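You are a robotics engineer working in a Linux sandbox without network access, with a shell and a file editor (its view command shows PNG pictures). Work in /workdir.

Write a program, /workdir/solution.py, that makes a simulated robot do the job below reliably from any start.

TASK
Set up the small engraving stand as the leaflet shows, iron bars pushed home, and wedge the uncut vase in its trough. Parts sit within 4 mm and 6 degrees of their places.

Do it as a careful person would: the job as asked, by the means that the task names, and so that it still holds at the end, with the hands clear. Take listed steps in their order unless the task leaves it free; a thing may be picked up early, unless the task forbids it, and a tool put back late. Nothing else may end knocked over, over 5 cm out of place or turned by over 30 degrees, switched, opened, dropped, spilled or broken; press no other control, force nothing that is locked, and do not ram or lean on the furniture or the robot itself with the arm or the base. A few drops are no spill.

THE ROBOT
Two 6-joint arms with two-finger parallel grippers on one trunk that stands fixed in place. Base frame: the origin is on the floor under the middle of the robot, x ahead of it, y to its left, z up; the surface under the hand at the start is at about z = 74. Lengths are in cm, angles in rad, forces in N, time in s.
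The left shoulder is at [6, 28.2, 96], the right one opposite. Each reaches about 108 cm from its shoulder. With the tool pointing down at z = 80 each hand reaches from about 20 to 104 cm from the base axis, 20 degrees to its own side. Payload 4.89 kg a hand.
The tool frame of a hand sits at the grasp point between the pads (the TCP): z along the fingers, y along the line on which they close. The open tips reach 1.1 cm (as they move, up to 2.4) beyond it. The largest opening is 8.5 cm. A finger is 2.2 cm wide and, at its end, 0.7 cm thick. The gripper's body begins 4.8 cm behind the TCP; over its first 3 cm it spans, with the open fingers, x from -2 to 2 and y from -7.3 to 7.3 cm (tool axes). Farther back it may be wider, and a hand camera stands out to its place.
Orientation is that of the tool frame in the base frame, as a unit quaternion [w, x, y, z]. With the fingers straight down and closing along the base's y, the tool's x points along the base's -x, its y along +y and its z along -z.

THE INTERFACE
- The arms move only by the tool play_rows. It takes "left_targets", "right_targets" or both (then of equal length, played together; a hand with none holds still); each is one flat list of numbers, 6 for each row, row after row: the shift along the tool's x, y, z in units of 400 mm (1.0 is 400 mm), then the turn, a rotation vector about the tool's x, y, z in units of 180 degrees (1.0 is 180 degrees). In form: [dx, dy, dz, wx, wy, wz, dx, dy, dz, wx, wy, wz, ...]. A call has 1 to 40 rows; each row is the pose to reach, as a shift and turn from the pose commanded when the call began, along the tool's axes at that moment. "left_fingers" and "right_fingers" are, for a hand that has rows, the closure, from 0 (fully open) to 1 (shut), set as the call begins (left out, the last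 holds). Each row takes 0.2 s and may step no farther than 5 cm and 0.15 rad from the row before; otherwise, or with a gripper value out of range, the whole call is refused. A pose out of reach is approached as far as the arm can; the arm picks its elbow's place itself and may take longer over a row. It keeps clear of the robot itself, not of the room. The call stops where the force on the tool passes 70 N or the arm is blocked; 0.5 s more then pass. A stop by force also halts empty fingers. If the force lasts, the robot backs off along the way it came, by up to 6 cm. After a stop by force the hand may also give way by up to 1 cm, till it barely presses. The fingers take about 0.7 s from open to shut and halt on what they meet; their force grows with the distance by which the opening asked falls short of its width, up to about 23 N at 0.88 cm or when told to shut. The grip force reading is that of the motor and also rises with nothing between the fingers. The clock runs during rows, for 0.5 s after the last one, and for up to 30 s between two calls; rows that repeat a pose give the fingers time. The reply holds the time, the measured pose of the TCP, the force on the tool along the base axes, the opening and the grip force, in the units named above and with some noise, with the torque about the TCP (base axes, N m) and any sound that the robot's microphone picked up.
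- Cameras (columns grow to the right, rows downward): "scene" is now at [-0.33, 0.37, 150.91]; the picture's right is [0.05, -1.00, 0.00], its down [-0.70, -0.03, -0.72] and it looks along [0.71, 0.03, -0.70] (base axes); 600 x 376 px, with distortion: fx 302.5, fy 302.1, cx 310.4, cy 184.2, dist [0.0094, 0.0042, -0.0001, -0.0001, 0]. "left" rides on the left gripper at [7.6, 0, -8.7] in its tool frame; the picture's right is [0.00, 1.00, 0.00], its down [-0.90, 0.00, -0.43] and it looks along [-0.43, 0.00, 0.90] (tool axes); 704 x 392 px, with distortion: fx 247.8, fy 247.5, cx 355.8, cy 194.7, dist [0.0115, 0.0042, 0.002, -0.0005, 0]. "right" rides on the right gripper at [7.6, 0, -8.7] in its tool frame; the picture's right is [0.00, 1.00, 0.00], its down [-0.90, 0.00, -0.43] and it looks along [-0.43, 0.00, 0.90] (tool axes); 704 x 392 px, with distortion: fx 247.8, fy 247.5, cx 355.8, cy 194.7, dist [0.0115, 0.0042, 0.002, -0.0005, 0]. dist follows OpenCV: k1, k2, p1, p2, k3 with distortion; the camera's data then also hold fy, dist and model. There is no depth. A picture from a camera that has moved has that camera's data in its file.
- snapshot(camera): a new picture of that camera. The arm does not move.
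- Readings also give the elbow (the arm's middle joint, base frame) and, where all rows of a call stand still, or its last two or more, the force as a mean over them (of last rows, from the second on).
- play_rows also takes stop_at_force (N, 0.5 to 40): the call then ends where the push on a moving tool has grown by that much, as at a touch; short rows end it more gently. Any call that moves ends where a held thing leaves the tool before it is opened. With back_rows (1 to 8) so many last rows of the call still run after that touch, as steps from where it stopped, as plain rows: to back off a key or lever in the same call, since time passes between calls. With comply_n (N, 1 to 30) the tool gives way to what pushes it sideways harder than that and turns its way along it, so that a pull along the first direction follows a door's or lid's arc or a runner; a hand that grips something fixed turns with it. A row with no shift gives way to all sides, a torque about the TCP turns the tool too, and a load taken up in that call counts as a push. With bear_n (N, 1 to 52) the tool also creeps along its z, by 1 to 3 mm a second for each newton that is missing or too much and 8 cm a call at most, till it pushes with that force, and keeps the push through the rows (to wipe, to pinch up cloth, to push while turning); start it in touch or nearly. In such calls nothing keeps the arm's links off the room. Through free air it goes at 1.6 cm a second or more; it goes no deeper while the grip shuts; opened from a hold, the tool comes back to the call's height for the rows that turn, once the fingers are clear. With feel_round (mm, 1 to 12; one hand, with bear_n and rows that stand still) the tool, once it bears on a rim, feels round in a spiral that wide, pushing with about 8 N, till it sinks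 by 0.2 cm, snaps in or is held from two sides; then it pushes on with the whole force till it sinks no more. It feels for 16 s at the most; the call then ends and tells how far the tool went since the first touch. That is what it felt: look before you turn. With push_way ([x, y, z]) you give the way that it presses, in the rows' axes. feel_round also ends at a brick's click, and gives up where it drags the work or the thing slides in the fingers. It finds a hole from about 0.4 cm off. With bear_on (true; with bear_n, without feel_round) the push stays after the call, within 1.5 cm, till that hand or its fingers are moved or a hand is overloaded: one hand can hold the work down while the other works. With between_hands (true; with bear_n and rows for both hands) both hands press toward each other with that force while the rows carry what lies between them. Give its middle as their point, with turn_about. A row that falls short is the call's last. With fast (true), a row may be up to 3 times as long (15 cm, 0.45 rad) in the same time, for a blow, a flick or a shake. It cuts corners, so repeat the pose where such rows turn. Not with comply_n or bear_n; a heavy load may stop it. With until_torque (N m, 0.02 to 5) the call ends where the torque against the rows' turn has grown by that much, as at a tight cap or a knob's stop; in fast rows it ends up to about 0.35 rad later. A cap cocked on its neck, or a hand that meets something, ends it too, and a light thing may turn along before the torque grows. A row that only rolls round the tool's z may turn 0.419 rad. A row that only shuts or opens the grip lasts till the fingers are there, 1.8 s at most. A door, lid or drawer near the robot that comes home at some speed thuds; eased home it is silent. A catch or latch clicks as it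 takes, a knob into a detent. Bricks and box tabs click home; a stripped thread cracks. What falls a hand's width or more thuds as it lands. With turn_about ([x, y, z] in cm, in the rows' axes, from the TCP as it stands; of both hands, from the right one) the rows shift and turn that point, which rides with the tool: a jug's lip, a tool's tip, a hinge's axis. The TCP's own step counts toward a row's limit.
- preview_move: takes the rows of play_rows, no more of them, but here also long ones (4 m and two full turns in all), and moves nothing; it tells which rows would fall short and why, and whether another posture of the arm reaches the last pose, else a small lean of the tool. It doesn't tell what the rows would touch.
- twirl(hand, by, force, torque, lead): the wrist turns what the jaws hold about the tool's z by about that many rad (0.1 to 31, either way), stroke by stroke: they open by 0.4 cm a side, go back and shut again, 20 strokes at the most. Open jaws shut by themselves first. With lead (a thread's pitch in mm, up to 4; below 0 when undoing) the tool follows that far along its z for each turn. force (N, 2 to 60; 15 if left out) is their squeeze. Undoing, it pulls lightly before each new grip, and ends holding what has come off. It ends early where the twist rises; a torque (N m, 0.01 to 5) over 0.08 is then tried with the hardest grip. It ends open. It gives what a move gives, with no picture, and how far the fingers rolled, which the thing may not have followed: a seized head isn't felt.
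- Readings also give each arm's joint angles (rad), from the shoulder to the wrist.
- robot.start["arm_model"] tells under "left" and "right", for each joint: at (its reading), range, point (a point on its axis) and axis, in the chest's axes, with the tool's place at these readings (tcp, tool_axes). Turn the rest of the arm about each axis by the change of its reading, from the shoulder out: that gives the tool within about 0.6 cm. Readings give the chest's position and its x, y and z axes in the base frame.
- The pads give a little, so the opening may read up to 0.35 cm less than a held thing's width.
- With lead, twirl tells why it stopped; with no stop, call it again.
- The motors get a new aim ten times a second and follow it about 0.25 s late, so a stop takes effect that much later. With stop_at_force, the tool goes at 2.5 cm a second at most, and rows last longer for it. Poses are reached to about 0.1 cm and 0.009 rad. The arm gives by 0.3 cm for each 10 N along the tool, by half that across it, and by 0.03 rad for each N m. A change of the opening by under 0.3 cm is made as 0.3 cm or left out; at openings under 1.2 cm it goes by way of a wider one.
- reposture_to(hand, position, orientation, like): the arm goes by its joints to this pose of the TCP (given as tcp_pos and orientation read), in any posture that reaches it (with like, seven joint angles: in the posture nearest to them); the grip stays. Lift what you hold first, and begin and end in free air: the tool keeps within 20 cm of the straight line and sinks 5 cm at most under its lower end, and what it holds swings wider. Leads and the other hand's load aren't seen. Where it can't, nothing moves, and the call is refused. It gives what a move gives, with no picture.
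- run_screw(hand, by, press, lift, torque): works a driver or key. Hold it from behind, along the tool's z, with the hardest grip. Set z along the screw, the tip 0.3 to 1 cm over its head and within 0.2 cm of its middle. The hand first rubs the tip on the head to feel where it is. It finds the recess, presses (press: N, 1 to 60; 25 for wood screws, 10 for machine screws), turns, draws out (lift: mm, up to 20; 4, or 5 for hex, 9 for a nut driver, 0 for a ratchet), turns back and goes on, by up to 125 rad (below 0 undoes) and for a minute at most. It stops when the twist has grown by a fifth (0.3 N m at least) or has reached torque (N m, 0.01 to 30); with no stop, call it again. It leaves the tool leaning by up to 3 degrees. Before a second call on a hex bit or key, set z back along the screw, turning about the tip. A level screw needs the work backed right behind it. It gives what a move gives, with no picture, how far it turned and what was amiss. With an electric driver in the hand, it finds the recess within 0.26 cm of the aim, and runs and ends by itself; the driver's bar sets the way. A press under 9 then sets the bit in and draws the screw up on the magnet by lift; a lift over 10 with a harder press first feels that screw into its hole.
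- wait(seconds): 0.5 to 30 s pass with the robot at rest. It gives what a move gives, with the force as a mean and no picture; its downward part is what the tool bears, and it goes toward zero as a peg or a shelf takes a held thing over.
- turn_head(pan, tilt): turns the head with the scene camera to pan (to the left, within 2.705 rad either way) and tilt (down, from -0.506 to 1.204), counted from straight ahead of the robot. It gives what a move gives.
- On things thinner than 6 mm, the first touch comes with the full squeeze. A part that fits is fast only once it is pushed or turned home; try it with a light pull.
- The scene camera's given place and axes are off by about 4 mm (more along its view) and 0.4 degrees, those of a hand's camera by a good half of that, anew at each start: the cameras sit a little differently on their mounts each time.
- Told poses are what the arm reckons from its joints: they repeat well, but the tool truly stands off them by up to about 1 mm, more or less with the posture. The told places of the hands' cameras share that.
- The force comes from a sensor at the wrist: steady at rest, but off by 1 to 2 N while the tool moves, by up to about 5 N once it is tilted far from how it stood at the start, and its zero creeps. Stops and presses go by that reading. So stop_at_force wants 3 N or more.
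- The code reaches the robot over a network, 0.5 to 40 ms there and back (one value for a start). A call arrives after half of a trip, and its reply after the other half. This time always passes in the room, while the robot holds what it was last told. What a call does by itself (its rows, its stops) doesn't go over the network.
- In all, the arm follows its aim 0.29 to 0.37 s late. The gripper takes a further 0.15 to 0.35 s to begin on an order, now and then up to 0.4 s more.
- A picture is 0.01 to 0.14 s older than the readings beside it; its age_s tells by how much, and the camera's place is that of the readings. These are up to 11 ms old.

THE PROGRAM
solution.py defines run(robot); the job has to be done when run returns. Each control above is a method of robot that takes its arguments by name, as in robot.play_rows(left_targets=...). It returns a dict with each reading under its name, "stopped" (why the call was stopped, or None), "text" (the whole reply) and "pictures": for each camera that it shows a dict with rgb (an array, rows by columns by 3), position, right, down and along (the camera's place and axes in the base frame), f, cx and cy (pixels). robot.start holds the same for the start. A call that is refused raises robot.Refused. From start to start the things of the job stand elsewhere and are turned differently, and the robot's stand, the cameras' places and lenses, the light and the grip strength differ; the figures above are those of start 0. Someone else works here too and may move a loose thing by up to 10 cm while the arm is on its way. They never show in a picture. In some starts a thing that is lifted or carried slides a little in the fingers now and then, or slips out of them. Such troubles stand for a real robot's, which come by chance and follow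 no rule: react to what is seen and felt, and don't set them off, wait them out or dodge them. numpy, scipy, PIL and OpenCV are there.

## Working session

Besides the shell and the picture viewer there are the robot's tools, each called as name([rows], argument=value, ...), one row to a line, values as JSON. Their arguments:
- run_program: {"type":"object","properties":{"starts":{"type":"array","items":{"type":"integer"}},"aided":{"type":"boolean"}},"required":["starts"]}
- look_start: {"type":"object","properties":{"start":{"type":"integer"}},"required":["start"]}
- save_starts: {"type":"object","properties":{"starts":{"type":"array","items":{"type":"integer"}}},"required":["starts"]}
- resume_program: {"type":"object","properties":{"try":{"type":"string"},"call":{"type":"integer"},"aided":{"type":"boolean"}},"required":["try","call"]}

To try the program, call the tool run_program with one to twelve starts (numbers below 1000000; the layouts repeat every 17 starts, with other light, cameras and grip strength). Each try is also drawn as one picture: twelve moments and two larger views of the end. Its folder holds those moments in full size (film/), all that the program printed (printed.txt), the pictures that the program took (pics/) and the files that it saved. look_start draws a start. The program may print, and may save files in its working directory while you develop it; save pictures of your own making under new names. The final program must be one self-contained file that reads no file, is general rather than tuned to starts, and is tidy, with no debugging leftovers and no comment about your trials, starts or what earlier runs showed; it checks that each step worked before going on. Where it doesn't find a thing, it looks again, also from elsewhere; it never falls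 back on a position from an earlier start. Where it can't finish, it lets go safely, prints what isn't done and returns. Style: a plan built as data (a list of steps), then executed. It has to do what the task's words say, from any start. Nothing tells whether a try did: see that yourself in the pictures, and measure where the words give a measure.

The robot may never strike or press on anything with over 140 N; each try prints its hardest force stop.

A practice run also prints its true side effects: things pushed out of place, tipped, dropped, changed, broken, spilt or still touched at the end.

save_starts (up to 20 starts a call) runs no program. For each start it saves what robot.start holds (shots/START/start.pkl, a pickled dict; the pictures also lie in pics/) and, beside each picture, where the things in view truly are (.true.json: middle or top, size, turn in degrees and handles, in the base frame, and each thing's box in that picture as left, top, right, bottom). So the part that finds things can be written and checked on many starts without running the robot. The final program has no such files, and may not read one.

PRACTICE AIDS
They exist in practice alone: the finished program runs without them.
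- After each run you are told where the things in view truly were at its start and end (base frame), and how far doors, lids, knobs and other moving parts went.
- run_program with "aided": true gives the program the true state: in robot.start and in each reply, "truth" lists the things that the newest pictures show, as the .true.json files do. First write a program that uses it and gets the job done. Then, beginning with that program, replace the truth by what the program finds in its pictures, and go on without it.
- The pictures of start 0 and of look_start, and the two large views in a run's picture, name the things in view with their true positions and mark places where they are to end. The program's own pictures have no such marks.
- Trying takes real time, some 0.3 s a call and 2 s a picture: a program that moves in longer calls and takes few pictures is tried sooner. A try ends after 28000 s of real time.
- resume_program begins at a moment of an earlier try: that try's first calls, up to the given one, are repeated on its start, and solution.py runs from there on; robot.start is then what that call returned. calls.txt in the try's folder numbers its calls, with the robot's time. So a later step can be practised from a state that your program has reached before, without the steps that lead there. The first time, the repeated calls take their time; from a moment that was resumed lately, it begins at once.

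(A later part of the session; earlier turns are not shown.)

run_program(starts=[84,85,86,87,88,89,90,91,92,93,94,95])

```text
start 84: the program ran to its end; ended at 1258 s after 543 calls; force stops 0; side effects: none; picture: runs/025_start84/film.png
truly, at the start (base frame, cm): stand leg middle [65.9, 17.4, 79.6], turned -133.0 degrees; stand leg middle [83.0, -12.3, 79.6], turned 53.0 degrees; stand leg middle [80.1, 38.8, 79.6], turned 102.0 degrees; stand leg middle [65.4, 50.0, 79.6], turned -25.0 degrees; cross bearer middle [50.1, 10.4, 76.7], turned 12.0 degrees; cross bearer middle [51.4, -8.7, 76.7], turned 27.0 degrees; trough plank middle [62.1, -27.8, 76.1], turned 5.0 degrees; iron bar middle [54.8, 34.8, 74.7], turned -90.0 degrees; iron bar middle [60.3, 23.0, 74.9], turned 9.0 degrees; cleat middle [76.4, 18.0, 76.4], turned -10.0 degrees; uncut vase middle [62.5, -39.5, 77.9], turned -90.0 degrees; wedge middle [82.4, 6.1, 75.4], turned 38.0 degrees
truly, at the end (base frame, cm): stand leg middle [71.0, 8.5, 80.8], turned -90.0 degrees; stand leg middle [71.0, -8.5, 80.8], turned 0.0 degrees; stand leg middle [62.0, 8.5, 80.8], turned 90.0 degrees; stand leg middle [62.0, -8.5, 80.8], turned 0.0 degrees; cross bearer middle [66.5, 8.5, 87.5], turned 90.0 degrees; cross bearer middle [66.5, -8.5, 87.5], turned 90.0 degrees; trough plank middle [66.5, 0.0, 89.3], turned 90.0 degrees; iron bar middle [64.5, -8.5, 88.8], turned -90.0 degrees; iron bar middle [64.4, 8.6, 88.8], turned -90.0 degrees; cleat middle [66.6, 13.6, 92.9], turned -91.0 degrees; uncut vase middle [66.5, 0.2, 93.6], turned 180.0 degrees; wedge middle [66.4, -13.2, 94.0], turned -90.0 degrees
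Trouble: the leg slipped out of the fingers
Trouble: the bearer slipped out of the fingers
The stand is set up and the vase is wedged in its trough.

start 85: the program ran to its end; ended at 1168 s after 499 calls; force stops 0; side effects: none; picture: runs/025_start85/film.png
truly, at the start (base frame, cm): stand leg middle [91.7, 11.6, 79.6], turned -1.0 degrees; stand leg middle [63.7, 12.0, 79.6], turned 122.0 degrees; stand leg middle [83.0, 19.3, 79.6], turned 101.0 degrees; stand leg middle [76.2, 23.0, 79.6], turned 86.0 degrees; cross bearer middle [63.5, 20.4, 76.7], turned -63.0 degrees; cross bearer middle [64.2, -10.6, 76.7], turned 56.0 degrees; trough plank middle [72.5, -26.1, 76.1], turned -4.0 degrees; iron bar middle [65.1, 41.5, 74.7], turned -72.0 degrees; iron bar middle [67.8, 31.4, 76.0], turned -90.0 degrees; cleat middle [90.7, 3.4, 77.3], turned 145.0 degrees; uncut vase middle [72.5, -34.5, 77.9], turned -90.0 degrees; wedge middle [91.0, -6.7, 75.4], turned 15.0 degrees
truly, at the end (base frame, cm): stand leg middle [72.0, -3.4, 80.8], turned 0.0 degrees; stand leg middle [81.0, 13.6, 80.8], turned 90.0 degrees; stand leg middle [72.0, 13.6, 80.8], turned 180.0 degrees; stand leg middle [81.0, -3.4, 80.8], turned 90.0 degrees; cross bearer middle [76.6, 13.6, 87.5], turned -90.0 degrees; cross bearer middle [76.6, -3.4, 87.5], turned 90.0 degrees; trough plank middle [76.6, 5.1, 89.3], turned 90.0 degrees; iron bar middle [74.5, -3.4, 88.8], turned -90.0 degrees; iron bar middle [74.5, 13.6, 88.8], turned -90.0 degrees; cleat middle [76.5, 18.8, 92.9], turned 90.0 degrees; uncut vase middle [76.6, 5.4, 93.6], turned -180.0 degrees; wedge middle [76.6, -8.1, 94.0], turned -91.0 degrees
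The stand is set up and the vase is wedged in its trough.

start 86: the program ran to its end; ended at 1211 s after 557 calls; force stops 0; side effects: none; picture: runs/025_start86/film.png
truly, at the start (base frame, cm): stand leg middle [49.4, 28.2, 79.6], turned 132.0 degrees; stand leg middle [73.1, -24.5, 79.6], turned -50.0 degrees; stand leg middle [59.8, 27.0, 79.6], turned 157.0 degrees; stand leg middle [78.5, 24.3, 79.6], turned 23.0 degrees; cross bearer middle [75.3, -7.1, 76.7], turned -12.0 degrees; cross bearer middle [46.8, -24.1, 76.7], turned -53.0 degrees; trough plank middle [61.6, -41.5, 76.1], turned 0.0 degrees; iron bar middle [52.9, 21.6, 76.0], turned -90.0 degrees; iron bar middle [49.9, 11.4, 74.9], turned -39.0 degrees; cleat middle [50.4, -15.5, 77.3], turned 94.0 degrees; uncut vase middle [57.5, -49.5, 77.9], turned -90.0 degrees; wedge middle [51.9, -32.3, 75.4], turned -178.0 degrees
truly, at the end (base frame, cm): stand leg middle [57.0, -18.5, 80.8], turned 90.0 degrees; stand leg middle [66.0, -1.5, 80.8], turned -90.0 degrees; stand leg middle [57.0, -1.5, 80.8], turned -180.0 degrees; stand leg middle [66.0, -18.5, 80.8], turned 0.0 degrees; cross bearer middle [61.5, -1.5, 87.5], turned -90.0 degrees; cross bearer middle [61.5, -18.5, 87.5], turned -90.0 degrees; trough plank middle [61.5, -10.1, 89.3], turned 90.0 degrees; iron bar middle [59.4, -1.5, 88.8], turned -90.0 degrees; iron bar middle [59.4, -18.6, 88.8], turned -90.0 degrees; cleat middle [61.5, 3.5, 92.9], turned 90.0 degrees; uncut vase middle [61.5, -9.9, 93.6], turned 180.0 degrees; wedge middle [61.4, -23.3, 94.0], turned -90.0 degrees
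The stand is set up and the vase is wedged in its trough.

start 87: the program ran to its end; ended at 1428 s after 634 calls; force stops 0; side effects: none; picture: runs/025_start87/film.png
truly, at the start (base frame, cm): stand leg middle [61.9, 25.5, 79.6], turned 106.0 degrees; stand leg middle [54.6, 45.7, 79.6], turned -126.0 degrees; stand leg middle [82.4, 39.9, 79.6], turned 167.0 degrees; stand leg middle [76.7, 20.4, 79.6], turned 134.0 degrees; cross bearer middle [52.5, 13.2, 76.7], turned 167.0 degrees; cross bearer middle [57.6, -16.7, 76.7], turned 105.0 degrees; trough plank middle [64.5, -24.8, 76.1], turned 1.0 degrees; iron bar middle [46.7, 21.1, 74.7], turned -178.0 degrees; iron bar middle [69.0, 47.3, 74.7], turned -94.0 degrees; cleat middle [77.5, 3.4, 77.3], turned -12.0 degrees; uncut vase middle [62.5, -34.5, 77.9], turned -90.0 degrees; wedge middle [49.5, -3.2, 75.4], turned 137.0 degrees
truly, at the end (base frame, cm): stand leg middle [71.0, -3.5, 80.8], turned 90.0 degrees; stand leg middle [62.0, 13.5, 80.8], turned -90.0 degrees; stand leg middle [71.0, 13.5, 80.8], turned 180.0 degrees; stand leg middle [62.0, -3.5, 80.8], turned -90.0 degrees; cross bearer middle [66.5, 13.5, 87.5], turned -90.0 degrees; cross bearer middle [66.5, -3.5, 87.5], turned 90.0 degrees; trough plank middle [66.6, 5.0, 89.3], turned -90.0 degrees; iron bar middle [64.5, -3.5, 88.8], turned -90.0 degrees; iron bar middle [64.5, 13.4, 88.8], turned -89.0 degrees; cleat middle [66.5, 18.5, 92.9], turned 90.0 degrees; uncut vase middle [66.6, 5.3, 93.6], turned -180.0 degrees; wedge middle [66.6, -8.3, 94.0], turned -90.0 degrees
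Trouble: the leg slipped out of the fingers
Trouble: the leg slipped out of the fingers
Trouble: the bar slipped out of the fingers
The stand is set up and the vase is wedged in its trough.

start 88: the program ran to its end; ended at 1019 s after 446 calls; force stops 0; side effects: none; picture: runs/025_start88/film.png
truly, at the start (base frame, cm): stand leg middle [53.8, 26.8, 79.6], turned -113.0 degrees; stand leg middle [84.2, 3.6, 79.6], turned -169.0 degrees; stand leg middle [62.1, 16.7, 80.1], turned -145.0 degrees; stand leg middle [73.0, 12.4, 79.6], turned -51.0 degrees; cross bearer middle [58.1, -33.0, 76.7], turned 103.0 degrees; cross bearer middle [86.2, -22.1, 76.7], turned 3.0 degrees; trough plank middle [70.3, -45.2, 76.1], turned -2.0 degrees; iron bar middle [67.3, 27.8, 74.7], turned -133.0 degrees; iron bar middle [59.9, 7.9, 75.2], turned 115.0 degrees; cleat middle [77.6, -29.1, 77.3], turned -93.0 degrees; uncut vase middle [67.5, -54.5, 77.9], turned -90.0 degrees; wedge middle [88.1, -37.9, 75.4], turned -15.0 degrees
truly, at the end (base frame, cm): stand leg middle [67.0, -23.5, 80.8], turned 0.0 degrees; stand leg middle [76.0, -23.5, 80.8], turned -90.0 degrees; stand leg middle [76.0, -6.5, 80.8], turned -90.0 degrees; stand leg middle [67.0, -6.5, 80.8], turned 0.0 degrees; cross bearer middle [71.5, -6.5, 87.5], turned 90.0 degrees; cross bearer middle [71.6, -23.5, 87.5], turned -90.0 degrees; trough plank middle [71.6, -15.0, 89.3], turned -90.0 degrees; iron bar middle [69.5, -23.6, 88.8], turned -90.0 degrees; iron bar middle [69.5, -6.6, 88.8], turned -90.0 degrees; cleat middle [71.6, -1.5, 92.9], turned -90.0 degrees; uncut vase middle [71.5, -14.9, 93.6], turned -180.0 degrees; wedge middle [71.6, -28.3, 94.0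], turned -90.0 degrees
The stand is set up and the vase is wedged in its trough.

start 89: the program ran to its end; ended at 1113 s after 500 calls; force stops 0; side effects: none; picture: runs/025_start89/film.png
truly, at the start (base frame, cm): stand leg middle [47.9, 15.2, 79.6], turned 179.0 degrees; stand leg middle [73.5, 18.5, 79.6], turned -56.0 degrees; stand leg middle [58.8, 52.5, 79.6], turned 13.0 degrees; stand leg middle [54.2, 35.7, 80.1], turned 48.0 degrees; cross bearer middle [75.2, -2.4, 76.7], turned -36.0 degrees; cross bearer middle [48.5, -0.4, 76.7], turned -4.0 degrees; trough plank middle [65.7, -24.1, 76.1], turned 9.0 degrees; iron bar middle [42.6, 8.5, 74.7], turned 174.0 degrees; iron bar middle [42.6, 37.7, 74.7], turned 16.0 degrees; cleat middle [51.2, -45.2, 77.3], turned 40.0 degrees; uncut vase middle [57.5, -34.5, 77.9], turned -90.0 degrees; wedge middle [44.2, -20.0, 75.4], turned -63.0 degrees
truly, at the end (base frame, cm): stand leg middle [57.0, 13.5, 80.8], turned -180.0 degrees; stand leg middle [66.0, 13.5, 80.8], turned -89.0 degrees; stand leg middle [66.0, -3.4, 80.8], turned 0.0 degrees; stand leg middle [57.0, -3.4, 80.8], turned 0.0 degrees; cross bearer middle [61.5, 13.5, 87.5], turned -90.0 degrees; cross bearer middle [61.5, -3.5, 87.5], turned -90.0 degrees; trough plank middle [61.5, 5.0, 89.3], turned 90.0 degrees; iron bar middle [59.4, 13.4, 88.8], turned -89.0 degrees; iron bar middle [59.4, -3.5, 88.8], turned -90.0 degrees; cleat middle [61.3, 18.6, 92.9], turned 90.0 degrees; uncut vase middle [61.4, 5.3, 93.6], turned -180.0 degrees; wedge middle [61.5, -8.2, 94.0], turned -91.0 degrees
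Trouble: the bar slipped out of the fingers
The stand is set up and the vase is wedged in its trough.

start 90: the program ran to its end; ended at 1135 s after 460 calls; force stops 0; side effects: none; picture: runs/025_start90/film.png
truly, at the start (base frame, cm): stand leg middle [49.9, 18.3, 79.6], turned 133.0 degrees; stand leg middle [81.2, 34.2, 75.4], turned 173.0 degrees; stand leg middle [56.3, 20.4, 79.6], turned 85.0 degrees; stand leg middle [60.5, 31.7, 80.1], turned -164.0 degrees; cross bearer middle [51.7, 5.0, 76.7], turned -54.0 degrees; cross bearer middle [51.4, -19.1, 76.7], turned 122.0 degrees; trough plank middle [62.7, -30.3, 76.1], turned 0.0 degrees; iron bar middle [54.2, 41.4, 74.7], turned 62.0 degrees; iron bar middle [62.6, 15.8, 74.7], turned -90.0 degrees; cleat middle [80.8, -18.7, 75.2], turned 159.0 degrees; uncut vase middle [62.5, -39.5, 77.9], turned -90.0 degrees; wedge middle [76.5, -14.5, 75.4], turned -171.0 degrees; leaflet middle [97.7, -7.5, 87.3], turned -104.0 degrees
truly, at the end (base frame, cm): stand leg middle [62.0, 8.5, 80.8], turned -180.0 degrees; stand leg middle [62.0, -8.5, 80.8], turned 0.0 degrees; stand leg middle [71.0, -8.5, 80.8], turned 89.0 degrees; stand leg middle [71.0, 8.5, 80.8], turned 180.0 degrees; cross bearer middle [66.5, 8.4, 87.5], turned -90.0 degrees; cross bearer middle [66.5, -8.5, 87.5], turned 90.0 degrees; trough plank middle [66.5, 0.0, 89.3], turned 90.0 degrees; iron bar middle [64.4, 8.4, 88.8], turned -89.0 degrees; iron bar middle [64.4, -8.5, 88.8], turned -90.0 degrees; cleat middle [66.5, 13.6, 92.9], turned -90.0 degrees; uncut vase middle [66.5, 0.2, 93.6], turned -180.0 degrees; wedge middle [66.6, -13.2, 94.0], turned -90.0 degrees
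The stand is set up and the vase is wedged in its trough.

start 91: the program ran to its end; ended at 1011 s after 455 calls; force stops 0; side effects: none; picture: runs/025_start91/film.png
truly, at the start (base frame, cm): stand leg middle [95.0, 23.9, 79.6], turned 168.0 degrees; stand leg middle [89.2, 31.0, 79.6], turned -70.0 degrees; stand leg middle [84.8, -11.8, 79.6], turned 106.0 degrees; stand leg middle [76.6, 8.6, 78.0], turned 90.0 degrees; cross bearer middle [54.1, 4.4, 76.7], turned -4.0 degrees; cross bearer middle [55.1, -11.0, 76.7], turned -19.0 degrees; trough plank middle [82.7, -34.5, 76.1], turned -5.0 degrees; iron bar middle [83.5, 16.4, 74.7], turned -178.0 degrees; iron bar middle [62.2, 16.2, 74.7], turned -73.0 degrees; cleat middle [55.9, -29.3, 77.3], turned -168.0 degrees; uncut vase middle [67.5, -44.5, 77.9], turned -90.0 degrees; wedge middle [60.4, -22.4, 75.4], turned -14.0 degrees
truly, at the end (base frame, cm): stand leg middle [67.0, -13.5, 80.8], turned 180.0 degrees; stand leg middle [67.0, 3.5, 80.8], turned 0.0 degrees; stand leg middle [76.0, -13.5, 80.8], turned 90.0 degrees; stand leg middle [76.0, 3.5, 80.8], turned 180.0 degrees; cross bearer middle [71.5, 3.5, 87.5], turned 90.0 degrees; cross bearer middle [71.6, -13.4, 87.5], turned -90.0 degrees; trough plank middle [71.6, -4.9, 89.3], turned 90.0 degrees; iron bar middle [69.5, -13.5, 88.8], turned -90.0 degrees; iron bar middle [69.5, 3.5, 88.8], turned -90.0 degrees; cleat middle [71.6, 8.7, 92.9], turned -89.0 degrees; uncut vase middle [71.6, -4.8, 93.6], turned 180.0 degrees; wedge middle [71.6, -18.1, 94.0], turned -90.0 degrees
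The stand is set up and the vase is wedged in its trough.

start 92: the program ran to its end; ended at 1409 s after 622 calls; force stops 0; side effects: none; picture: runs/025_start92/film.png
truly, at the start (base frame, cm): stand leg middle [83.0, 37.0, 79.6], turned 15.0 degrees; stand leg middle [70.0, -5.8, 79.6], turned -91.0 degrees; stand leg middle [57.8, 41.7, 79.6], turned 113.0 degrees; stand leg middle [74.9, 28.0, 79.6], turned -177.0 degrees; cross bearer middle [46.2, 5.9, 76.7], turned 146.0 degrees; cross bearer middle [47.1, -9.3, 76.7], turned 178.0 degrees; trough plank middle [59.8, -31.3, 76.1], turned 2.0 degrees; iron bar middle [46.9, 37.8, 74.9], turned -135.0 degrees; iron bar middle [52.9, 26.4, 76.0], turned -90.0 degrees; cleat middle [54.4, -18.6, 77.3], turned -51.0 degrees; uncut vase middle [57.5, -39.5, 77.9], turned -90.0 degrees; wedge middle [74.9, 8.6, 75.4], turned 138.0 degrees; polished show vase middle [102.5, 56.0, 94.0], turned -90.0 degrees; leaflet middle [92.2, -7.6, 87.3], turned -91.0 degrees
truly, at the end (base frame, cm): stand leg middle [57.0, 8.5, 80.8], turned 0.0 degrees; stand leg middle [66.0, -8.5, 80.8], turned -90.0 degrees; stand leg middle [57.0, -8.5, 80.8], turned 90.0 degrees; stand leg middle [66.0, 8.5, 80.8], turned 180.0 degrees; cross bearer middle [61.6, 8.5, 87.5], turned 90.0 degrees; cross bearer middle [61.5, -8.5, 87.5], turned 90.0 degrees; trough plank middle [61.5, 0.0, 89.3], turned 90.0 degrees; iron bar middle [59.5, -8.5, 88.8], turned -91.0 degrees; iron bar middle [59.5, 8.5, 88.8], turned -89.0 degrees; cleat middle [61.6, 13.7, 92.9], turned -90.0 degrees; uncut vase middle [61.5, 0.2, 93.6], turned 180.0 degrees; wedge middle [61.5, -13.2, 94.0], turned -91.0 degrees
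Trouble: the leg slipped out of the fingers
Trouble: the bearer is not where it was
Trouble: the vase slipped out of the fingers
The stand is set up and the vase is wedged in its trough.

start 93: the program ran to its end; ended at 969 s after 428 calls; force stops 0; side effects: none; picture: runs/025_start93/film.png
truly, at the start (base frame, cm): stand leg middle [61.2, 32.4, 79.6], turned -6.0 degrees; stand leg middle [53.0, -7.8, 79.6], turned 0.0 degrees; stand leg middle [86.5, -11.1, 79.6], turned -116.0 degrees; stand leg middle [85.2, 31.9, 79.6], turned 158.0 degrees; cross bearer middle [58.8, -7.6, 76.7], turned -6.0 degrees; cross bearer middle [59.4, -26.6, 76.7], turned 31.0 degrees; trough plank middle [72.0, -39.1, 76.1], turned -3.0 degrees; iron bar middle [62.8, 21.6, 76.0], turned -90.0 degrees; iron bar middle [65.1, 11.4, 74.7], turned -88.0 degrees; cleat middle [76.6, -25.9, 77.3], turned 43.0 degrees; uncut vase middle [67.5, -49.5, 77.9], turned -90.0 degrees; wedge middle [83.6, -22.2, 75.4], turned -88.0 degrees; leaflet middle [100.8, -12.7, 87.3], turned -90.0 degrees
truly, at the end (base frame, cm): stand leg middle [67.1, -1.5, 80.8], turned 0.0 degrees; stand leg middle [76.1, -1.5, 80.8], turned 0.0 degrees; stand leg middle [76.0, -18.5, 80.8], turned -1.0 degrees; stand leg middle [67.0, -18.4, 80.8], turned 179.0 degrees; cross bearer middle [71.6, -1.5, 87.5], turned -90.0 degrees; cross bearer middle [71.6, -18.5, 87.5], turned 90.0 degrees; trough plank middle [71.5, -10.0, 89.3], turned -90.0 degrees; iron bar middle [69.5, -1.5, 88.8], turned -90.0 degrees; iron bar middle [69.5, -18.5, 88.8], turned -90.0 degrees; cleat middle [71.7, 3.6, 92.9], turned -90.0 degrees; uncut vase middle [71.5, -9.7, 93.6], turned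 180.0 degrees; wedge middle [71.5, -23.2, 94.0], turned -90.0 degrees
The stand is set up and the vase is wedged in its trough.

start 94: the program ran to its end; ended at 1090 s after 464 calls; force stops 0; side effects: none; picture: runs/025_start94/film.png
truly, at the start (base frame, cm): stand leg middle [75.5, 26.3, 76.7], turned -180.0 degrees; stand leg middle [58.8, 23.7, 79.6], turned -62.0 degrees; stand leg middle [90.8, 7.7, 79.6], turned 161.0 degrees; stand leg middle [71.0, 15.1, 79.6], turned 75.0 degrees; cross bearer middle [63.1, 10.6, 76.7], turned 31.0 degrees; cross bearer middle [68.7, -21.9, 76.7], turned -154.0 degrees; trough plank middle [82.1, -32.6, 76.1], turned 1.0 degrees; iron bar middle [60.1, -7.1, 74.7], turned 175.0 degrees; iron bar middle [87.3, 23.3, 74.7], turned -168.0 degrees; cleat middle [90.3, 1.2, 77.3], turned 108.0 degrees; uncut vase middle [72.5, -44.5, 77.9], turned -90.0 degrees; wedge middle [90.2, -6.6, 75.4], turned 18.0 degrees
truly, at the end (base frame, cm): stand leg middle [72.0, -13.5, 80.8], turned 0.0 degrees; stand leg middle [81.0, -13.5, 80.8], turned -90.0 degrees; stand leg middle [72.0, 3.5, 80.8], turned -180.0 degrees; stand leg middle [81.0, 3.5, 80.8], turned 90.0 degrees; cross bearer middle [76.5, 3.5, 87.5], turned 90.0 degrees; cross bearer middle [76.5, -13.4, 87.5], turned -90.0 degrees; trough plank middle [76.5, -5.0, 89.3], turned 90.0 degrees; iron bar middle [74.4, 3.5, 88.8], turned -90.0 degrees; iron bar middle [74.4, -13.5, 88.8], turned -90.0 degrees; cleat middle [76.4, 8.6, 92.9], turned 90.0 degrees; uncut vase middle [76.5, -4.8, 93.6], turned -180.0 degrees; wedge middle [76.6, -18.2, 94.0], turned -90.0 degrees
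The stand is set up and the vase is wedged in its trough.

start 95: the program ran to its end; ended at 1179 s after 516 calls; force stops 0; side effects: none; picture: runs/025_start95/film.png
truly, at the start (base frame, cm): stand leg middle [82.2, 39.9, 79.6], turned 106.0 degrees; stand leg middle [58.2, 13.4, 79.6], turned -48.0 degrees; stand leg middle [59.8, 19.9, 79.6], turned 100.0 degrees; stand leg middle [67.2, 24.8, 79.6], turned 120.0 degrees; cross bearer middle [85.8, 8.7, 76.7], turned -178.0 degrees; cross bearer middle [56.8, -5.6, 76.7], turned 128.0 degrees; trough plank middle [68.4, -26.8, 76.1], turned -2.0 degrees; iron bar middle [52.6, 36.6, 74.7], turned 178.0 degrees; iron bar middle [67.6, 47.5, 74.7], turned -90.0 degrees; cleat middle [56.9, -14.1, 77.3], turned 71.0 degrees; uncut vase middle [67.5, -34.5, 77.9], turned -90.0 degrees; wedge middle [87.0, -2.0, 75.4], turned 124.0 degrees
truly, at the end (base frame, cm): stand leg middle [76.0, -3.5, 80.8], turned 90.0 degrees; stand leg middle [67.0, -3.5, 80.8], turned -90.0 degrees; stand leg middle [67.0, 13.5, 80.8], turned 180.0 degrees; stand leg middle [76.0, 13.5, 80.8], turned 91.0 degrees; cross bearer middle [71.5, -3.5, 87.5], turned -90.0 degrees; cross bearer middle [71.5, 13.5, 87.5], turned 90.0 degrees; trough plank middle [71.5, 5.0, 89.3], turned 90.0 degrees; iron bar middle [69.4, -3.5, 88.8], turned -90.0 degrees; iron bar middle [69.4, 13.6, 88.8], turned -90.0 degrees; cleat middle [71.6, 18.6, 92.9], turned 91.0 degrees; uncut vase middle [71.5, 5.2, 93.6], turned 180.0 degrees; wedge middle [71.5, -8.2, 94.0], turned -90.0 degrees
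Trouble: the plank slipped out of the fingers
The stand is set up and the vase is wedged in its trough.
```

```bash
cd /workdir
cp solution.py /tmp/sol_025.py; cp solution.py dev/solution_025.py.txt; ls runs/025_start92 runs/025_start92/film; cat runs/025_start92/printed.txt; head -5 runs/025_start92/calls.txt
```

```text
runs/025_start92:
calls.txt
film
film.png
pics
printed.txt
solution.py

runs/025_start92/film:
00_0s.png
01_30s.png
02_102s.png
03_154s.png
04_233s.png
05_335s.png
06_471s.png
07_656s.png
08_912s.png
09_1066s.png
10_1248s.png
11_1409s.png
Trouble: the leg slipped out of the fingers
Trouble: the bearer is not where it was
Trouble: the vase slipped out of the fingers
The stand is set up and the vase is wedged in its trough.
1 3.3 s play_rows
2 6.2 s play_rows
3 6.3 s snapshot
4 8.9 s play_rows
5 8.9 s snapshot
```

View /workdir/runs/025_start92/film.png

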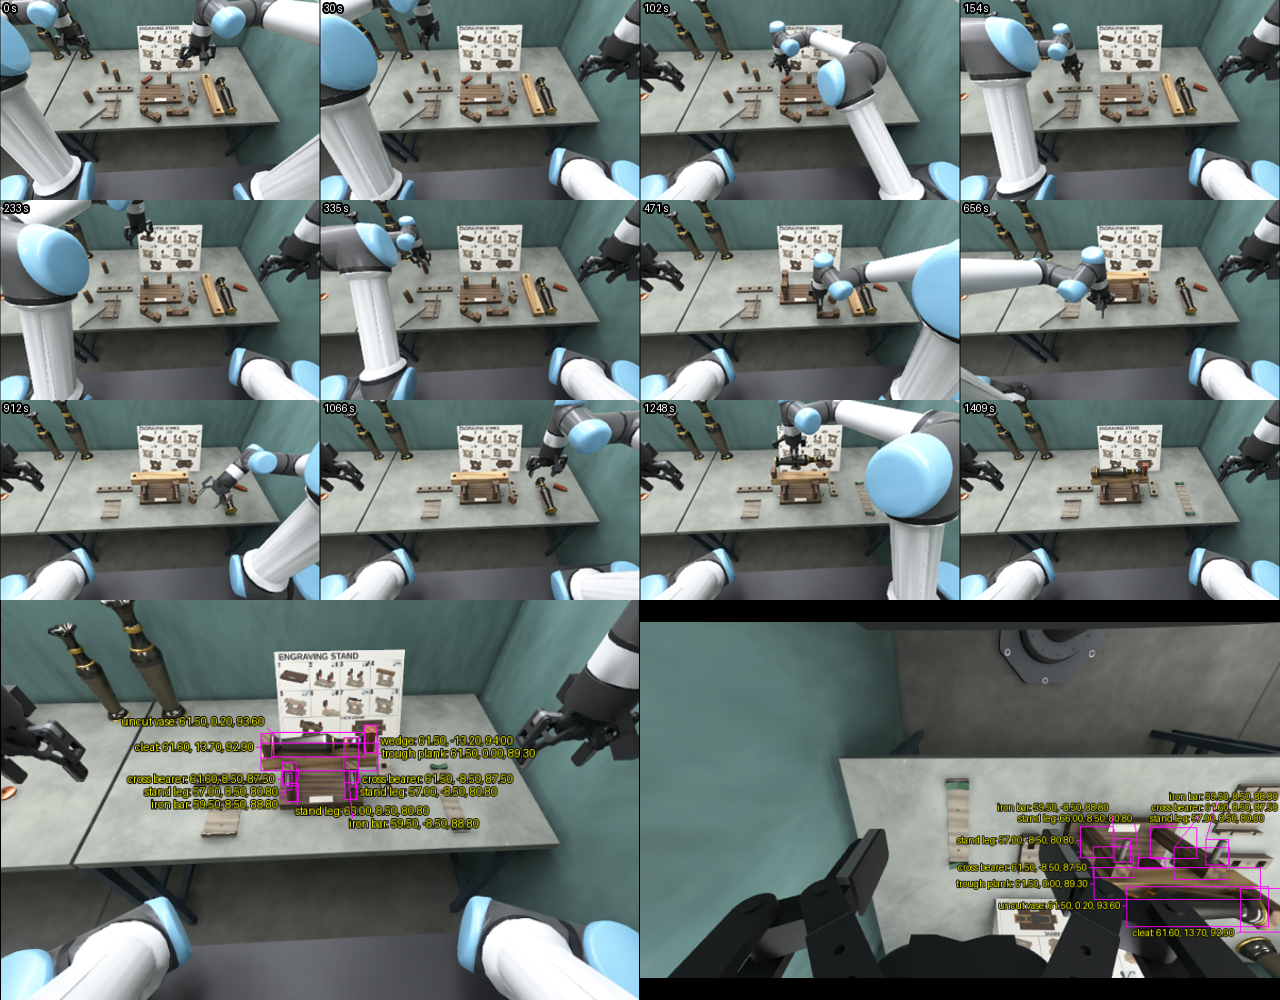

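run_program(starts=[96,97,98,99,100,101,102,103,104,105,106,107])

```text
start 96: the program ran to its end; ended at 1288 s after 576 calls; force stops 0; side effects: none; picture: runs/026_start96/film.png
truly, at the start (base frame, cm): stand leg middle [56.1, 11.8, 79.6], turned 99.0 degrees; stand leg middle [59.1, 26.6, 80.1], turned -138.0 degrees; stand leg middle [71.9, 9.0, 77.9], turned 90.0 degrees; stand leg middle [57.2, 21.1, 80.1], turned 43.0 degrees; cross bearer middle [79.8, 18.4, 76.7], turned -16.0 degrees; cross bearer middle [49.5, -0.1, 76.7], turned 172.0 degrees; trough plank middle [69.5, -33.4, 76.1], turned -174.0 degrees; iron bar middle [67.7, 39.9, 74.7], turned -43.0 degrees; iron bar middle [56.2, -4.5, 74.7], turned -176.0 degrees; cleat middle [52.8, -22.7, 77.3], turned 85.0 degrees; uncut vase middle [62.5, -44.5, 77.9], turned -90.0 degrees; wedge middle [80.6, -22.1, 75.4], turned 88.0 degrees; leaflet middle [97.0, 3.3, 87.3], turned -86.0 degrees
truly, at the end (base frame, cm): stand leg middle [71.0, -13.5, 80.8], turned 0.0 degrees; stand leg middle [62.0, 3.5, 80.8], turned 179.0 degrees; stand leg middle [71.0, 3.5, 80.8], turned -180.0 degrees; stand leg middle [62.0, -13.5, 80.8], turned 90.0 degrees; cross bearer middle [66.5, 3.5, 87.5], turned -90.0 degrees; cross bearer middle [66.5, -13.5, 87.5], turned 90.0 degrees; trough plank middle [66.5, -5.0, 89.3], turned -90.0 degrees; iron bar middle [64.4, -13.6, 88.8], turned -90.0 degrees; iron bar middle [64.4, 3.5, 88.8], turned -89.0 degrees; cleat middle [66.4, 8.6, 92.9], turned 91.0 degrees; uncut vase middle [66.4, -4.8, 93.6], turned -180.0 degrees; wedge middle [66.6, -18.3, 94.0], turned -90.0 degrees
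Trouble: the bearer slipped out of the fingers
Trouble: the right hand did not get where it was sent
The stand is set up and the vase is wedged in its trough.

start 97: the program ran to its end; ended at 1162 s after 495 calls; force stops 0; side effects: none; picture: runs/026_start97/film.png
truly, at the start (base frame, cm): stand leg middle [88.0, 25.5, 79.6], turned -172.0 degrees; stand leg middle [85.9, -1.7, 79.6], turned 47.0 degrees; stand leg middle [93.2, -0.9, 79.6], turned 165.0 degrees; stand leg middle [61.3, 22.2, 79.6], turned -158.0 degrees; cross bearer middle [64.2, 5.5, 76.7], turned 178.0 degrees; cross bearer middle [63.0, -14.9, 76.7], turned 74.0 degrees; trough plank middle [73.6, -29.8, 76.1], turned 7.0 degrees; iron bar middle [66.3, 38.1, 74.9], turned -138.0 degrees; iron bar middle [70.6, 16.8, 74.7], turned 92.0 degrees; cleat middle [57.5, -0.8, 77.3], turned -151.0 degrees; uncut vase middle [72.5, -39.5, 77.9], turned -90.0 degrees; wedge middle [91.8, -12.0, 75.4], turned -48.0 degrees
truly, at the end (base frame, cm): stand leg middle [72.0, 8.5, 80.8], turned -180.0 degrees; stand leg middle [81.0, -8.5, 80.8], turned 0.0 degrees; stand leg middle [72.0, -8.5, 80.8], turned -180.0 degrees; stand leg middle [81.0, 8.5, 80.8], turned -180.0 degrees; cross bearer middle [76.5, 8.5, 87.5], turned 90.0 degrees; cross bearer middle [76.5, -8.5, 87.5], turned 90.0 degrees; trough plank middle [76.5, 0.0, 89.3], turned 90.0 degrees; iron bar middle [74.5, 8.6, 88.8], turned -90.0 degrees; iron bar middle [74.5, -8.5, 88.8], turned -90.0 degrees; cleat middle [76.6, 13.5, 92.9], turned -90.0 degrees; uncut vase middle [76.5, 0.1, 93.6], turned 180.0 degrees; wedge middle [76.5, -13.3, 94.0], turned -91.0 degrees
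The stand is set up and the vase is wedged in its trough.

start 98: the program ran to its end; ended at 1121 s after 420 calls; force stops 0; side effects: none; picture: runs/026_start98/film.png
truly, at the start (base frame, cm): stand leg middle [81.0, 10.2, 79.6], turned -166.0 degrees; stand leg middle [75.7, 8.1, 79.6], turned -154.0 degrees; stand leg middle [79.2, 40.8, 79.6], turned -53.0 degrees; stand leg middle [82.0, 31.9, 79.6], turned -31.0 degrees; cross bearer middle [53.6, 8.7, 76.7], turned -174.0 degrees; cross bearer middle [51.3, -9.6, 76.7], turned -7.0 degrees; trough plank middle [67.4, -24.4, 76.1], turned -6.0 degrees; iron bar middle [55.6, 25.6, 74.7], turned 105.0 degrees; iron bar middle [60.7, 46.1, 74.7], turned -43.0 degrees; cleat middle [85.1, -2.0, 77.3], turned 158.0 degrees; uncut vase middle [62.5, -34.5, 77.9], turned -90.0 degrees; wedge middle [61.2, -9.6, 75.4], turned 101.0 degrees; leaflet middle [99.5, 3.1, 87.3], turned -87.0 degrees
truly, at the end (base frame, cm): stand leg middle [62.0, 13.5, 80.8], turned 180.0 degrees; stand leg middle [62.0, -3.5, 80.8], turned -90.0 degrees; stand leg middle [71.0, 13.5, 80.8], turned -90.0 degrees; stand leg middle [71.0, -3.5, 80.8], turned 0.0 degrees; cross bearer middle [66.5, 13.5, 87.5], turned -90.0 degrees; cross bearer middle [66.5, -3.5, 87.5], turned -90.0 degrees; trough plank middle [66.5, 5.0, 89.3], turned -90.0 degrees; iron bar middle [64.5, -3.5, 88.8], turned -90.0 degrees; iron bar middle [64.4, 13.5, 88.8], turned -90.0 degrees; cleat middle [66.5, 18.6, 92.9], turned 91.0 degrees; uncut vase middle [66.5, 5.2, 93.6], turned -180.0 degrees; wedge middle [66.6, -8.3, 94.0], turned -91.0 degrees
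The stand is set up and the vase is wedged in its trough.

start 99: the program ran to its end; ended at 1789 s after 743 calls; force stops 0; side effects: none; picture: runs/026_start99/film.png
truly, at the start (base frame, cm): stand leg middle [74.9, 17.2, 79.6], turned 46.0 degrees; stand leg middle [74.6, 23.5, 79.6], turned -172.0 degrees; stand leg middle [55.7, 15.1, 75.4], turned -6.0 degrees; stand leg middle [38.6, -8.3, 79.6], turned 15.0 degrees; cross bearer middle [44.5, -9.7, 76.7], turned -9.0 degrees; cross bearer middle [40.9, -23.0, 76.7], turned 87.0 degrees; trough plank middle [63.6, -42.5, 76.1], turned 0.0 degrees; iron bar middle [49.3, 21.5, 74.7], turned -76.0 degrees; iron bar middle [48.0, 3.6, 74.7], turned -97.0 degrees; cleat middle [39.8, -35.1, 77.3], turned -142.0 degrees; uncut vase middle [52.5, -54.5, 77.9], turned -90.0 degrees; wedge middle [45.9, -31.0, 75.4], turned -85.0 degrees; leaflet middle [82.6, -9.4, 87.3], turned -104.0 degrees; polished show vase middle [97.5, 41.0, 94.0], turned -90.0 degrees
truly, at the end (base frame, cm): stand leg middle [52.0, -6.5, 80.8], turned 90.0 degrees; stand leg middle [61.0, -6.5, 80.8], turned -89.0 degrees; stand leg middle [52.0, -23.4, 80.8], turned -90.0 degrees; stand leg middle [61.0, -23.5, 80.8], turned 0.0 degrees; cross bearer middle [56.5, -6.5, 87.5], turned -90.0 degrees; cross bearer middle [56.5, -23.5, 87.5], turned 90.0 degrees; trough plank middle [56.5, -15.0, 89.3], turned 90.0 degrees; iron bar middle [54.4, -23.5, 88.8], turned 90.0 degrees; iron bar middle [54.3, -6.4, 88.8], turned -91.0 degrees; uncut vase middle [52.5, -54.5, 77.9], turned -90.0 degrees; wedge middle [57.4, -67.1, 75.4], turned 30.0 degrees
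Trouble: the bearer is not where it was
Trouble: the plank slipped out of the fingers
Trouble: the bar slipped out of the fingers
Trouble: the cleat slipped out of the fingers
Trouble: no grip on the cleat suits
Trouble: no grip on the cleat suits
Trouble: no cleat is to be seen
Trouble: no grip on the cleat suits
Trouble: no grip on the cleat suits
Trouble: no cleat is to be seen
Trouble: no cleat is to be seen
Trouble: no grip on the cleat suits
Not done: cleat, vase, wedge

start 100: the program ran to its end; ended at 1117 s after 502 calls; force stops 0; side effects: none; picture: runs/026_start100/film.png
truly, at the start (base frame, cm): stand leg middle [50.8, 23.3, 79.6], turned 48.0 degrees; stand leg middle [74.3, 12.2, 79.6], turned 0.0 degrees; stand leg middle [57.4, 45.4, 79.6], turned 47.0 degrees; stand leg middle [72.7, 50.3, 79.6], turned 17.0 degrees; cross bearer middle [47.0, 3.6, 76.7], turned 30.0 degrees; cross bearer middle [53.8, -12.4, 76.7], turned 10.0 degrees; trough plank middle [58.9, -24.5, 76.1], turned -1.0 degrees; iron bar middle [52.9, 36.6, 76.0], turned -90.0 degrees; iron bar middle [52.9, 31.4, 76.0], turned -90.0 degrees; cleat middle [74.4, 1.1, 77.3], turned 174.0 degrees; uncut vase middle [57.5, -34.5, 77.9], turned -90.0 degrees; wedge middle [45.2, -11.5, 75.4], turned -131.0 degrees
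truly, at the end (base frame, cm): stand leg middle [57.0, -3.5, 80.8], turned 90.0 degrees; stand leg middle [66.0, -3.5, 80.8], turned 0.0 degrees; stand leg middle [57.0, 13.5, 80.8], turned 0.0 degrees; stand leg middle [66.0, 13.5, 80.8], turned 0.0 degrees; cross bearer middle [61.5, 13.5, 87.5], turned 90.0 degrees; cross bearer middle [61.5, -3.5, 87.5], turned -90.0 degrees; trough plank middle [61.6, 5.0, 89.3], turned 90.0 degrees; iron bar middle [59.4, -3.6, 88.8], turned -90.0 degrees; iron bar middle [59.4, 13.5, 88.8], turned -90.0 degrees; cleat middle [61.6, 18.6, 92.9], turned -90.0 degrees; uncut vase middle [61.5, 5.2, 93.6], turned 180.0 degrees; wedge middle [61.5, -8.2, 94.0], turned -90.0 degrees
Trouble: the plank slipped out of the fingers
Trouble: the bar slipped out of the fingers
The stand is set up and the vase is wedged in its trough.

start 101: the program ran to its end; ended at 1036 s after 445 calls; force stops 0; side effects: none; picture: runs/026_start101/film.png
truly, at the start (base frame, cm): stand leg middle [65.9, 17.4, 79.6], turned -133.0 degrees; stand leg middle [83.0, -12.3, 79.6], turned 53.0 degrees; stand leg middle [80.1, 38.8, 79.6], turned 102.0 degrees; stand leg middle [65.4, 50.0, 79.6], turned -25.0 degrees; cross bearer middle [50.1, 10.4, 76.7], turned 12.0 degrees; cross bearer middle [51.4, -8.7, 76.7], turned 27.0 degrees; trough plank middle [62.1, -27.8, 76.1], turned 5.0 degrees; iron bar middle [54.8, 34.8, 74.7], turned -90.0 degrees; iron bar middle [60.3, 23.0, 74.9], turned 9.0 degrees; cleat middle [76.4, 18.0, 76.4], turned -10.0 degrees; uncut vase middle [62.5, -39.5, 77.9], turned -90.0 degrees; wedge middle [82.4, 6.1, 75.4], turned 38.0 degrees
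truly, at the end (base frame, cm): stand leg middle [71.0, 8.5, 80.8], turned -91.0 degrees; stand leg middle [71.0, -8.5, 80.8], turned 0.0 degrees; stand leg middle [62.0, 8.5, 80.8], turned 90.0 degrees; stand leg middle [62.0, -8.5, 80.8], turned 0.0 degrees; cross bearer middle [66.6, 8.6, 87.5], turned 90.0 degrees; cross bearer middle [66.5, -8.5, 87.5], turned 90.0 degrees; trough plank middle [66.6, 0.1, 89.3], turned 90.0 degrees; iron bar middle [64.5, -8.5, 88.8], turned -91.0 degrees; iron bar middle [64.5, 8.6, 88.8], turned -90.0 degrees; cleat middle [66.7, 13.6, 92.9], turned -91.0 degrees; uncut vase middle [66.5, 0.2, 93.6], turned 180.0 degrees; wedge middle [66.4, -13.2, 94.0], turned -91.0 degrees
The stand is set up and the vase is wedged in its trough.

start 102: the program ran to its end; ended at 3786 s after 1271 calls; force stops 0; side effects: none; picture: runs/026_start102/film.png
truly, at the start (base frame, cm): stand leg middle [91.7, 11.6, 79.6], turned -1.0 degrees; stand leg middle [63.7, 12.0, 79.6], turned 122.0 degrees; stand leg middle [83.0, 19.3, 79.6], turned 101.0 degrees; stand leg middle [76.2, 23.0, 79.6], turned 86.0 degrees; cross bearer middle [63.5, 20.3, 76.7], turned -63.0 degrees; cross bearer middle [64.2, -10.6, 76.7], turned 56.0 degrees; trough plank middle [72.5, -26.1, 76.1], turned -4.0 degrees; iron bar middle [65.1, 41.5, 74.7], turned -72.0 degrees; iron bar middle [67.9, 31.4, 76.0], turned -90.0 degrees; cleat middle [90.7, 3.4, 77.3], turned 145.0 degrees; uncut vase middle [72.5, -34.5, 77.9], turned -90.0 degrees; wedge middle [91.0, -6.8, 75.4], turned 15.0 degrees
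truly, at the end (base frame, cm): stand leg middle [81.0, -3.5, 80.8], turned 0.0 degrees; stand leg middle [81.0, 13.5, 80.8], turned 91.0 degrees; stand leg middle [72.0, 13.5, 80.8], turned -180.0 degrees; stand leg middle [72.0, -3.5, 80.8], turned 90.0 degrees; cross bearer middle [76.5, 13.5, 87.5], turned -89.0 degrees; cross bearer middle [76.5, -3.5, 87.5], turned 90.0 degrees; trough plank middle [76.5, 4.9, 89.3], turned 90.0 degrees; iron bar middle [74.5, -3.6, 88.8], turned -90.0 degrees; iron bar middle [74.5, 13.4, 88.8], turned -89.0 degrees; cleat middle [76.5, 18.5, 92.9], turned 90.0 degrees; uncut vase middle [76.5, 5.1, 93.6], turned 180.0 degrees; wedge middle [94.1, -6.0, 75.4], turned 12.0 degrees
Trouble: the wedge is not where it was
Trouble: the leg slipped out of the fingers
Trouble: the leg slipped out of the fingers
Not done: wedge

start 103: the program ran to its end; ended at 1066 s after 479 calls; force stops 0; side effects: none; picture: runs/026_start103/film.png
truly, at the start (base frame, cm): stand leg middle [49.4, 28.2, 79.6], turned 132.0 degrees; stand leg middle [73.2, -24.5, 79.6], turned -50.0 degrees; stand leg middle [59.8, 27.0, 79.6], turned 157.0 degrees; stand leg middle [78.4, 24.3, 79.6], turned 23.0 degrees; cross bearer middle [75.3, -7.1, 76.7], turned -12.0 degrees; cross bearer middle [46.8, -24.1, 76.7], turned -53.0 degrees; trough plank middle [61.6, -41.5, 76.1], turned 0.0 degrees; iron bar middle [52.8, 21.6, 76.0], turned -90.0 degrees; iron bar middle [49.9, 11.4, 74.9], turned -39.0 degrees; cleat middle [50.4, -15.5, 77.3], turned 94.0 degrees; uncut vase middle [57.5, -49.5, 77.9], turned -90.0 degrees; wedge middle [51.9, -32.2, 75.4], turned -178.0 degrees; leaflet middle [94.7, -11.9, 87.3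], turned -101.0 degrees
truly, at the end (base frame, cm): stand leg middle [57.0, -1.5, 80.8], turned 90.0 degrees; stand leg middle [66.0, -1.5, 80.8], turned -90.0 degrees; stand leg middle [66.0, -18.5, 80.8], turned -180.0 degrees; stand leg middle [57.0, -18.5, 80.8], turned 90.0 degrees; cross bearer middle [61.5, -1.5, 87.5], turned -90.0 degrees; cross bearer middle [61.5, -18.5, 87.5], turned -90.0 degrees; trough plank middle [61.5, -10.1, 89.3], turned 90.0 degrees; iron bar middle [59.4, -1.5, 88.8], turned -90.0 degrees; iron bar middle [59.5, -18.5, 88.8], turned -90.0 degrees; cleat middle [61.5, 3.5, 92.9], turned 90.0 degrees; uncut vase middle [61.5, -9.9, 93.6], turned 180.0 degrees; wedge middle [61.5, -23.3, 94.0], turned -90.0 degrees
Trouble: the leg slipped out of the fingers
The stand is set up and the vase is wedged in its trough.

start 104: the program ran to its end; ended at 1430 s after 653 calls; force stops 0; side effects: none; picture: runs/026_start104/film.png
truly, at the start (base frame, cm): stand leg middle [61.9, 25.5, 79.6], turned 106.0 degrees; stand leg middle [54.6, 45.7, 79.6], turned -126.0 degrees; stand leg middle [82.4, 39.9, 79.6], turned 167.0 degrees; stand leg middle [76.7, 20.4, 79.6], turned 134.0 degrees; cross bearer middle [52.5, 13.2, 76.7], turned 167.0 degrees; cross bearer middle [57.6, -16.7, 76.7], turned 105.0 degrees; trough plank middle [64.5, -24.8, 76.1], turned 1.0 degrees; iron bar middle [46.7, 21.1, 74.7], turned -178.0 degrees; iron bar middle [69.0, 47.3, 74.7], turned -94.0 degrees; cleat middle [77.5, 3.4, 77.3], turned -12.0 degrees; uncut vase middle [62.5, -34.5, 77.9], turned -90.0 degrees; wedge middle [49.5, -3.2, 75.4], turned 137.0 degrees; leaflet middle [94.7, -8.3, 87.3], turned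 -90.0 degrees
truly, at the end (base frame, cm): stand leg middle [62.0, 13.5, 80.8], turned 90.0 degrees; stand leg middle [62.0, -3.5, 80.8], turned -180.0 degrees; stand leg middle [71.0, -3.5, 80.8], turned 180.0 degrees; stand leg middle [71.0, 13.5, 80.8], turned 180.0 degrees; cross bearer middle [66.5, 13.4, 87.5], turned -90.0 degrees; cross bearer middle [66.5, -3.5, 87.5], turned 90.0 degrees; trough plank middle [66.5, 4.9, 89.3], turned 90.0 degrees; iron bar middle [64.4, -3.5, 88.8], turned -90.0 degrees; iron bar middle [64.4, 13.4, 88.8], turned -90.0 degrees; cleat middle [66.5, 18.5, 92.9], turned 91.0 degrees; uncut vase middle [66.5, 5.1, 93.6], turned -180.0 degrees; wedge middle [66.6, -8.3, 94.0], turned -90.0 degrees
Trouble: the wedge slipped out of the fingers
Trouble: the leg slipped out of the fingers
Trouble: the vase slipped out of the fingers
Trouble: the vase did not stay in its place
Trouble: the wedge slipped out of the fingers
The stand is set up and the vase is wedged in its trough.

start 105: the program ran to its end; ended at 2458 s after 989 calls; force stops 0; side effects: none; picture: runs/026_start105/film.png
truly, at the start (base frame, cm): stand leg middle [53.8, 26.8, 79.6], turned -113.0 degrees; stand leg middle [84.2, 3.6, 79.6], turned -169.0 degrees; stand leg middle [62.1, 16.7, 80.1], turned -145.0 degrees; stand leg middle [73.0, 12.4, 79.6], turned -51.0 degrees; cross bearer middle [58.1, -33.0, 76.7], turned 103.0 degrees; cross bearer middle [86.2, -22.1, 76.7], turned 3.0 degrees; trough plank middle [70.3, -45.1, 76.1], turned -2.0 degrees; iron bar middle [67.3, 27.8, 74.7], turned -133.0 degrees; iron bar middle [59.8, 8.0, 75.2], turned 115.0 degrees; cleat middle [77.6, -29.0, 77.3], turned -93.0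 degrees; uncut vase middle [67.5, -54.5, 77.9], turned -90.0 degrees; wedge middle [88.1, -37.9, 75.4], turned -15.0 degrees
truly, at the end (base frame, cm): stand leg middle [67.0, -6.5, 80.8], turned -180.0 degrees; stand leg middle [76.1, -23.4, 80.8], turned -90.0 degrees; stand leg middle [67.1, -23.4, 80.8], turned 90.0 degrees; stand leg middle [76.0, -6.5, 80.8], turned 90.0 degrees; cross bearer middle [71.6, -6.5, 87.5], turned 90.0 degrees; cross bearer middle [71.6, -23.4, 87.5], turned 90.0 degrees; trough plank middle [71.6, -15.0, 89.3], turned -90.0 degrees; iron bar middle [69.5, -23.5, 88.8], turned -90.0 degrees; iron bar middle [69.5, -6.5, 88.8], turned -90.0 degrees; cleat middle [71.6, -1.3, 92.9], turned -89.0 degrees; uncut vase middle [71.6, -14.8, 93.6], turned -180.0 degrees; wedge middle [71.6, -28.2, 94.0], turned -90.0 degrees
Trouble: the front left leg did not stay in its place
Trouble: the leg is not to be seen in the fingers
Trouble: the leg slipped out of the fingers
Trouble: the bearer slipped out of the fingers
The stand is set up and the vase is wedged in its trough.

start 106: the program ran to its end; ended at 842 s after 362 calls; force stops 0; side effects: none; picture: runs/026_start106/film.png
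truly, at the start (base frame, cm): stand leg middle [47.9, 15.2, 79.6], turned 179.0 degrees; stand leg middle [73.5, 18.5, 79.6], turned -56.0 degrees; stand leg middle [58.8, 52.5, 79.6], turned 13.0 degrees; stand leg middle [54.2, 35.7, 80.1], turned 48.0 degrees; cross bearer middle [75.2, -2.4, 76.7], turned -36.0 degrees; cross bearer middle [48.5, -0.4, 76.7], turned -4.0 degrees; trough plank middle [65.7, -24.1, 76.1], turned 9.0 degrees; iron bar middle [42.6, 8.5, 74.7], turned 174.0 degrees; iron bar middle [42.6, 37.7, 74.7], turned 16.0 degrees; cleat middle [51.2, -45.2, 77.3], turned 40.0 degrees; uncut vase middle [57.5, -34.5, 77.9], turned -90.0 degrees; wedge middle [44.2, -20.0, 75.4], turned -63.0 degrees
truly, at the end (base frame, cm): 
Trouble: the leg slipped out of the fingers
Trouble: the leg slipped out of the fingers
Trouble: the bearer slipped out of the fingers
Trouble: the bearer slipped out of the fingers
Trouble: the left hand did not get where it was sent
Trouble: the left hand did not get where it was sent
Trouble: the left hand did not get where it was sent
Trouble: the left hand did not get where it was sent
Trouble: the left hand did not get where it was sent
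Trouble: the left hand did not get where it was sent
Trouble: the left hand did not get where it was sent
Trouble: the left hand did not get where it was sent
Trouble: the left hand did not get where it was sent
Not done: right bearer, plank, left bar, right bar, cleat, vase, wedge

start 107: the program ran to its end; ended at 1231 s after 524 calls; force stops 0; side effects: none; picture: runs/026_start107/film.png
truly, at the start (base frame, cm): stand leg middle [49.9, 18.3, 79.6], turned 133.0 degrees; stand leg middle [81.2, 34.2, 75.4], turned 173.0 degrees; stand leg middle [56.3, 20.4, 79.6], turned 85.0 degrees; stand leg middle [60.5, 31.7, 80.1], turned -164.0 degrees; cross bearer middle [51.7, 5.0, 76.7], turned -54.0 degrees; cross bearer middle [51.4, -19.1, 76.7], turned 122.0 degrees; trough plank middle [62.7, -30.3, 76.1], turned 0.0 degrees; iron bar middle [54.2, 41.4, 74.7], turned 62.0 degrees; iron bar middle [62.6, 15.8, 74.7], turned -90.0 degrees; cleat middle [80.8, -18.7, 75.2], turned 159.0 degrees; uncut vase middle [62.5, -39.5, 77.9], turned -90.0 degrees; wedge middle [76.5, -14.5, 75.4], turned -171.0 degrees
truly, at the end (base frame, cm): stand leg middle [62.0, 8.5, 80.8], turned 180.0 degrees; stand leg middle [62.0, -8.5, 80.8], turned 0.0 degrees; stand leg middle [71.0, -8.5, 80.8], turned 90.0 degrees; stand leg middle [71.0, 8.5, 80.8], turned 180.0 degrees; cross bearer middle [66.5, 8.5, 87.5], turned -90.0 degrees; cross bearer middle [66.5, -8.5, 87.5], turned 91.0 degrees; trough plank middle [66.5, -0.1, 89.3], turned 90.0 degrees; iron bar middle [64.4, 8.5, 88.8], turned -90.0 degrees; iron bar middle [64.5, -8.5, 88.8], turned -90.0 degrees; cleat middle [66.5, 13.5, 92.9], turned -89.0 degrees; uncut vase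 middle [66.5, 0.0, 93.6], turned -180.0 degrees; wedge middle [66.6, -13.3, 94.0], turned -90.0 degrees
Trouble: the cleat slipped out of the fingers
Trouble: the leg is not where it was
The stand is set up and the vase is wedged in its trough.
```

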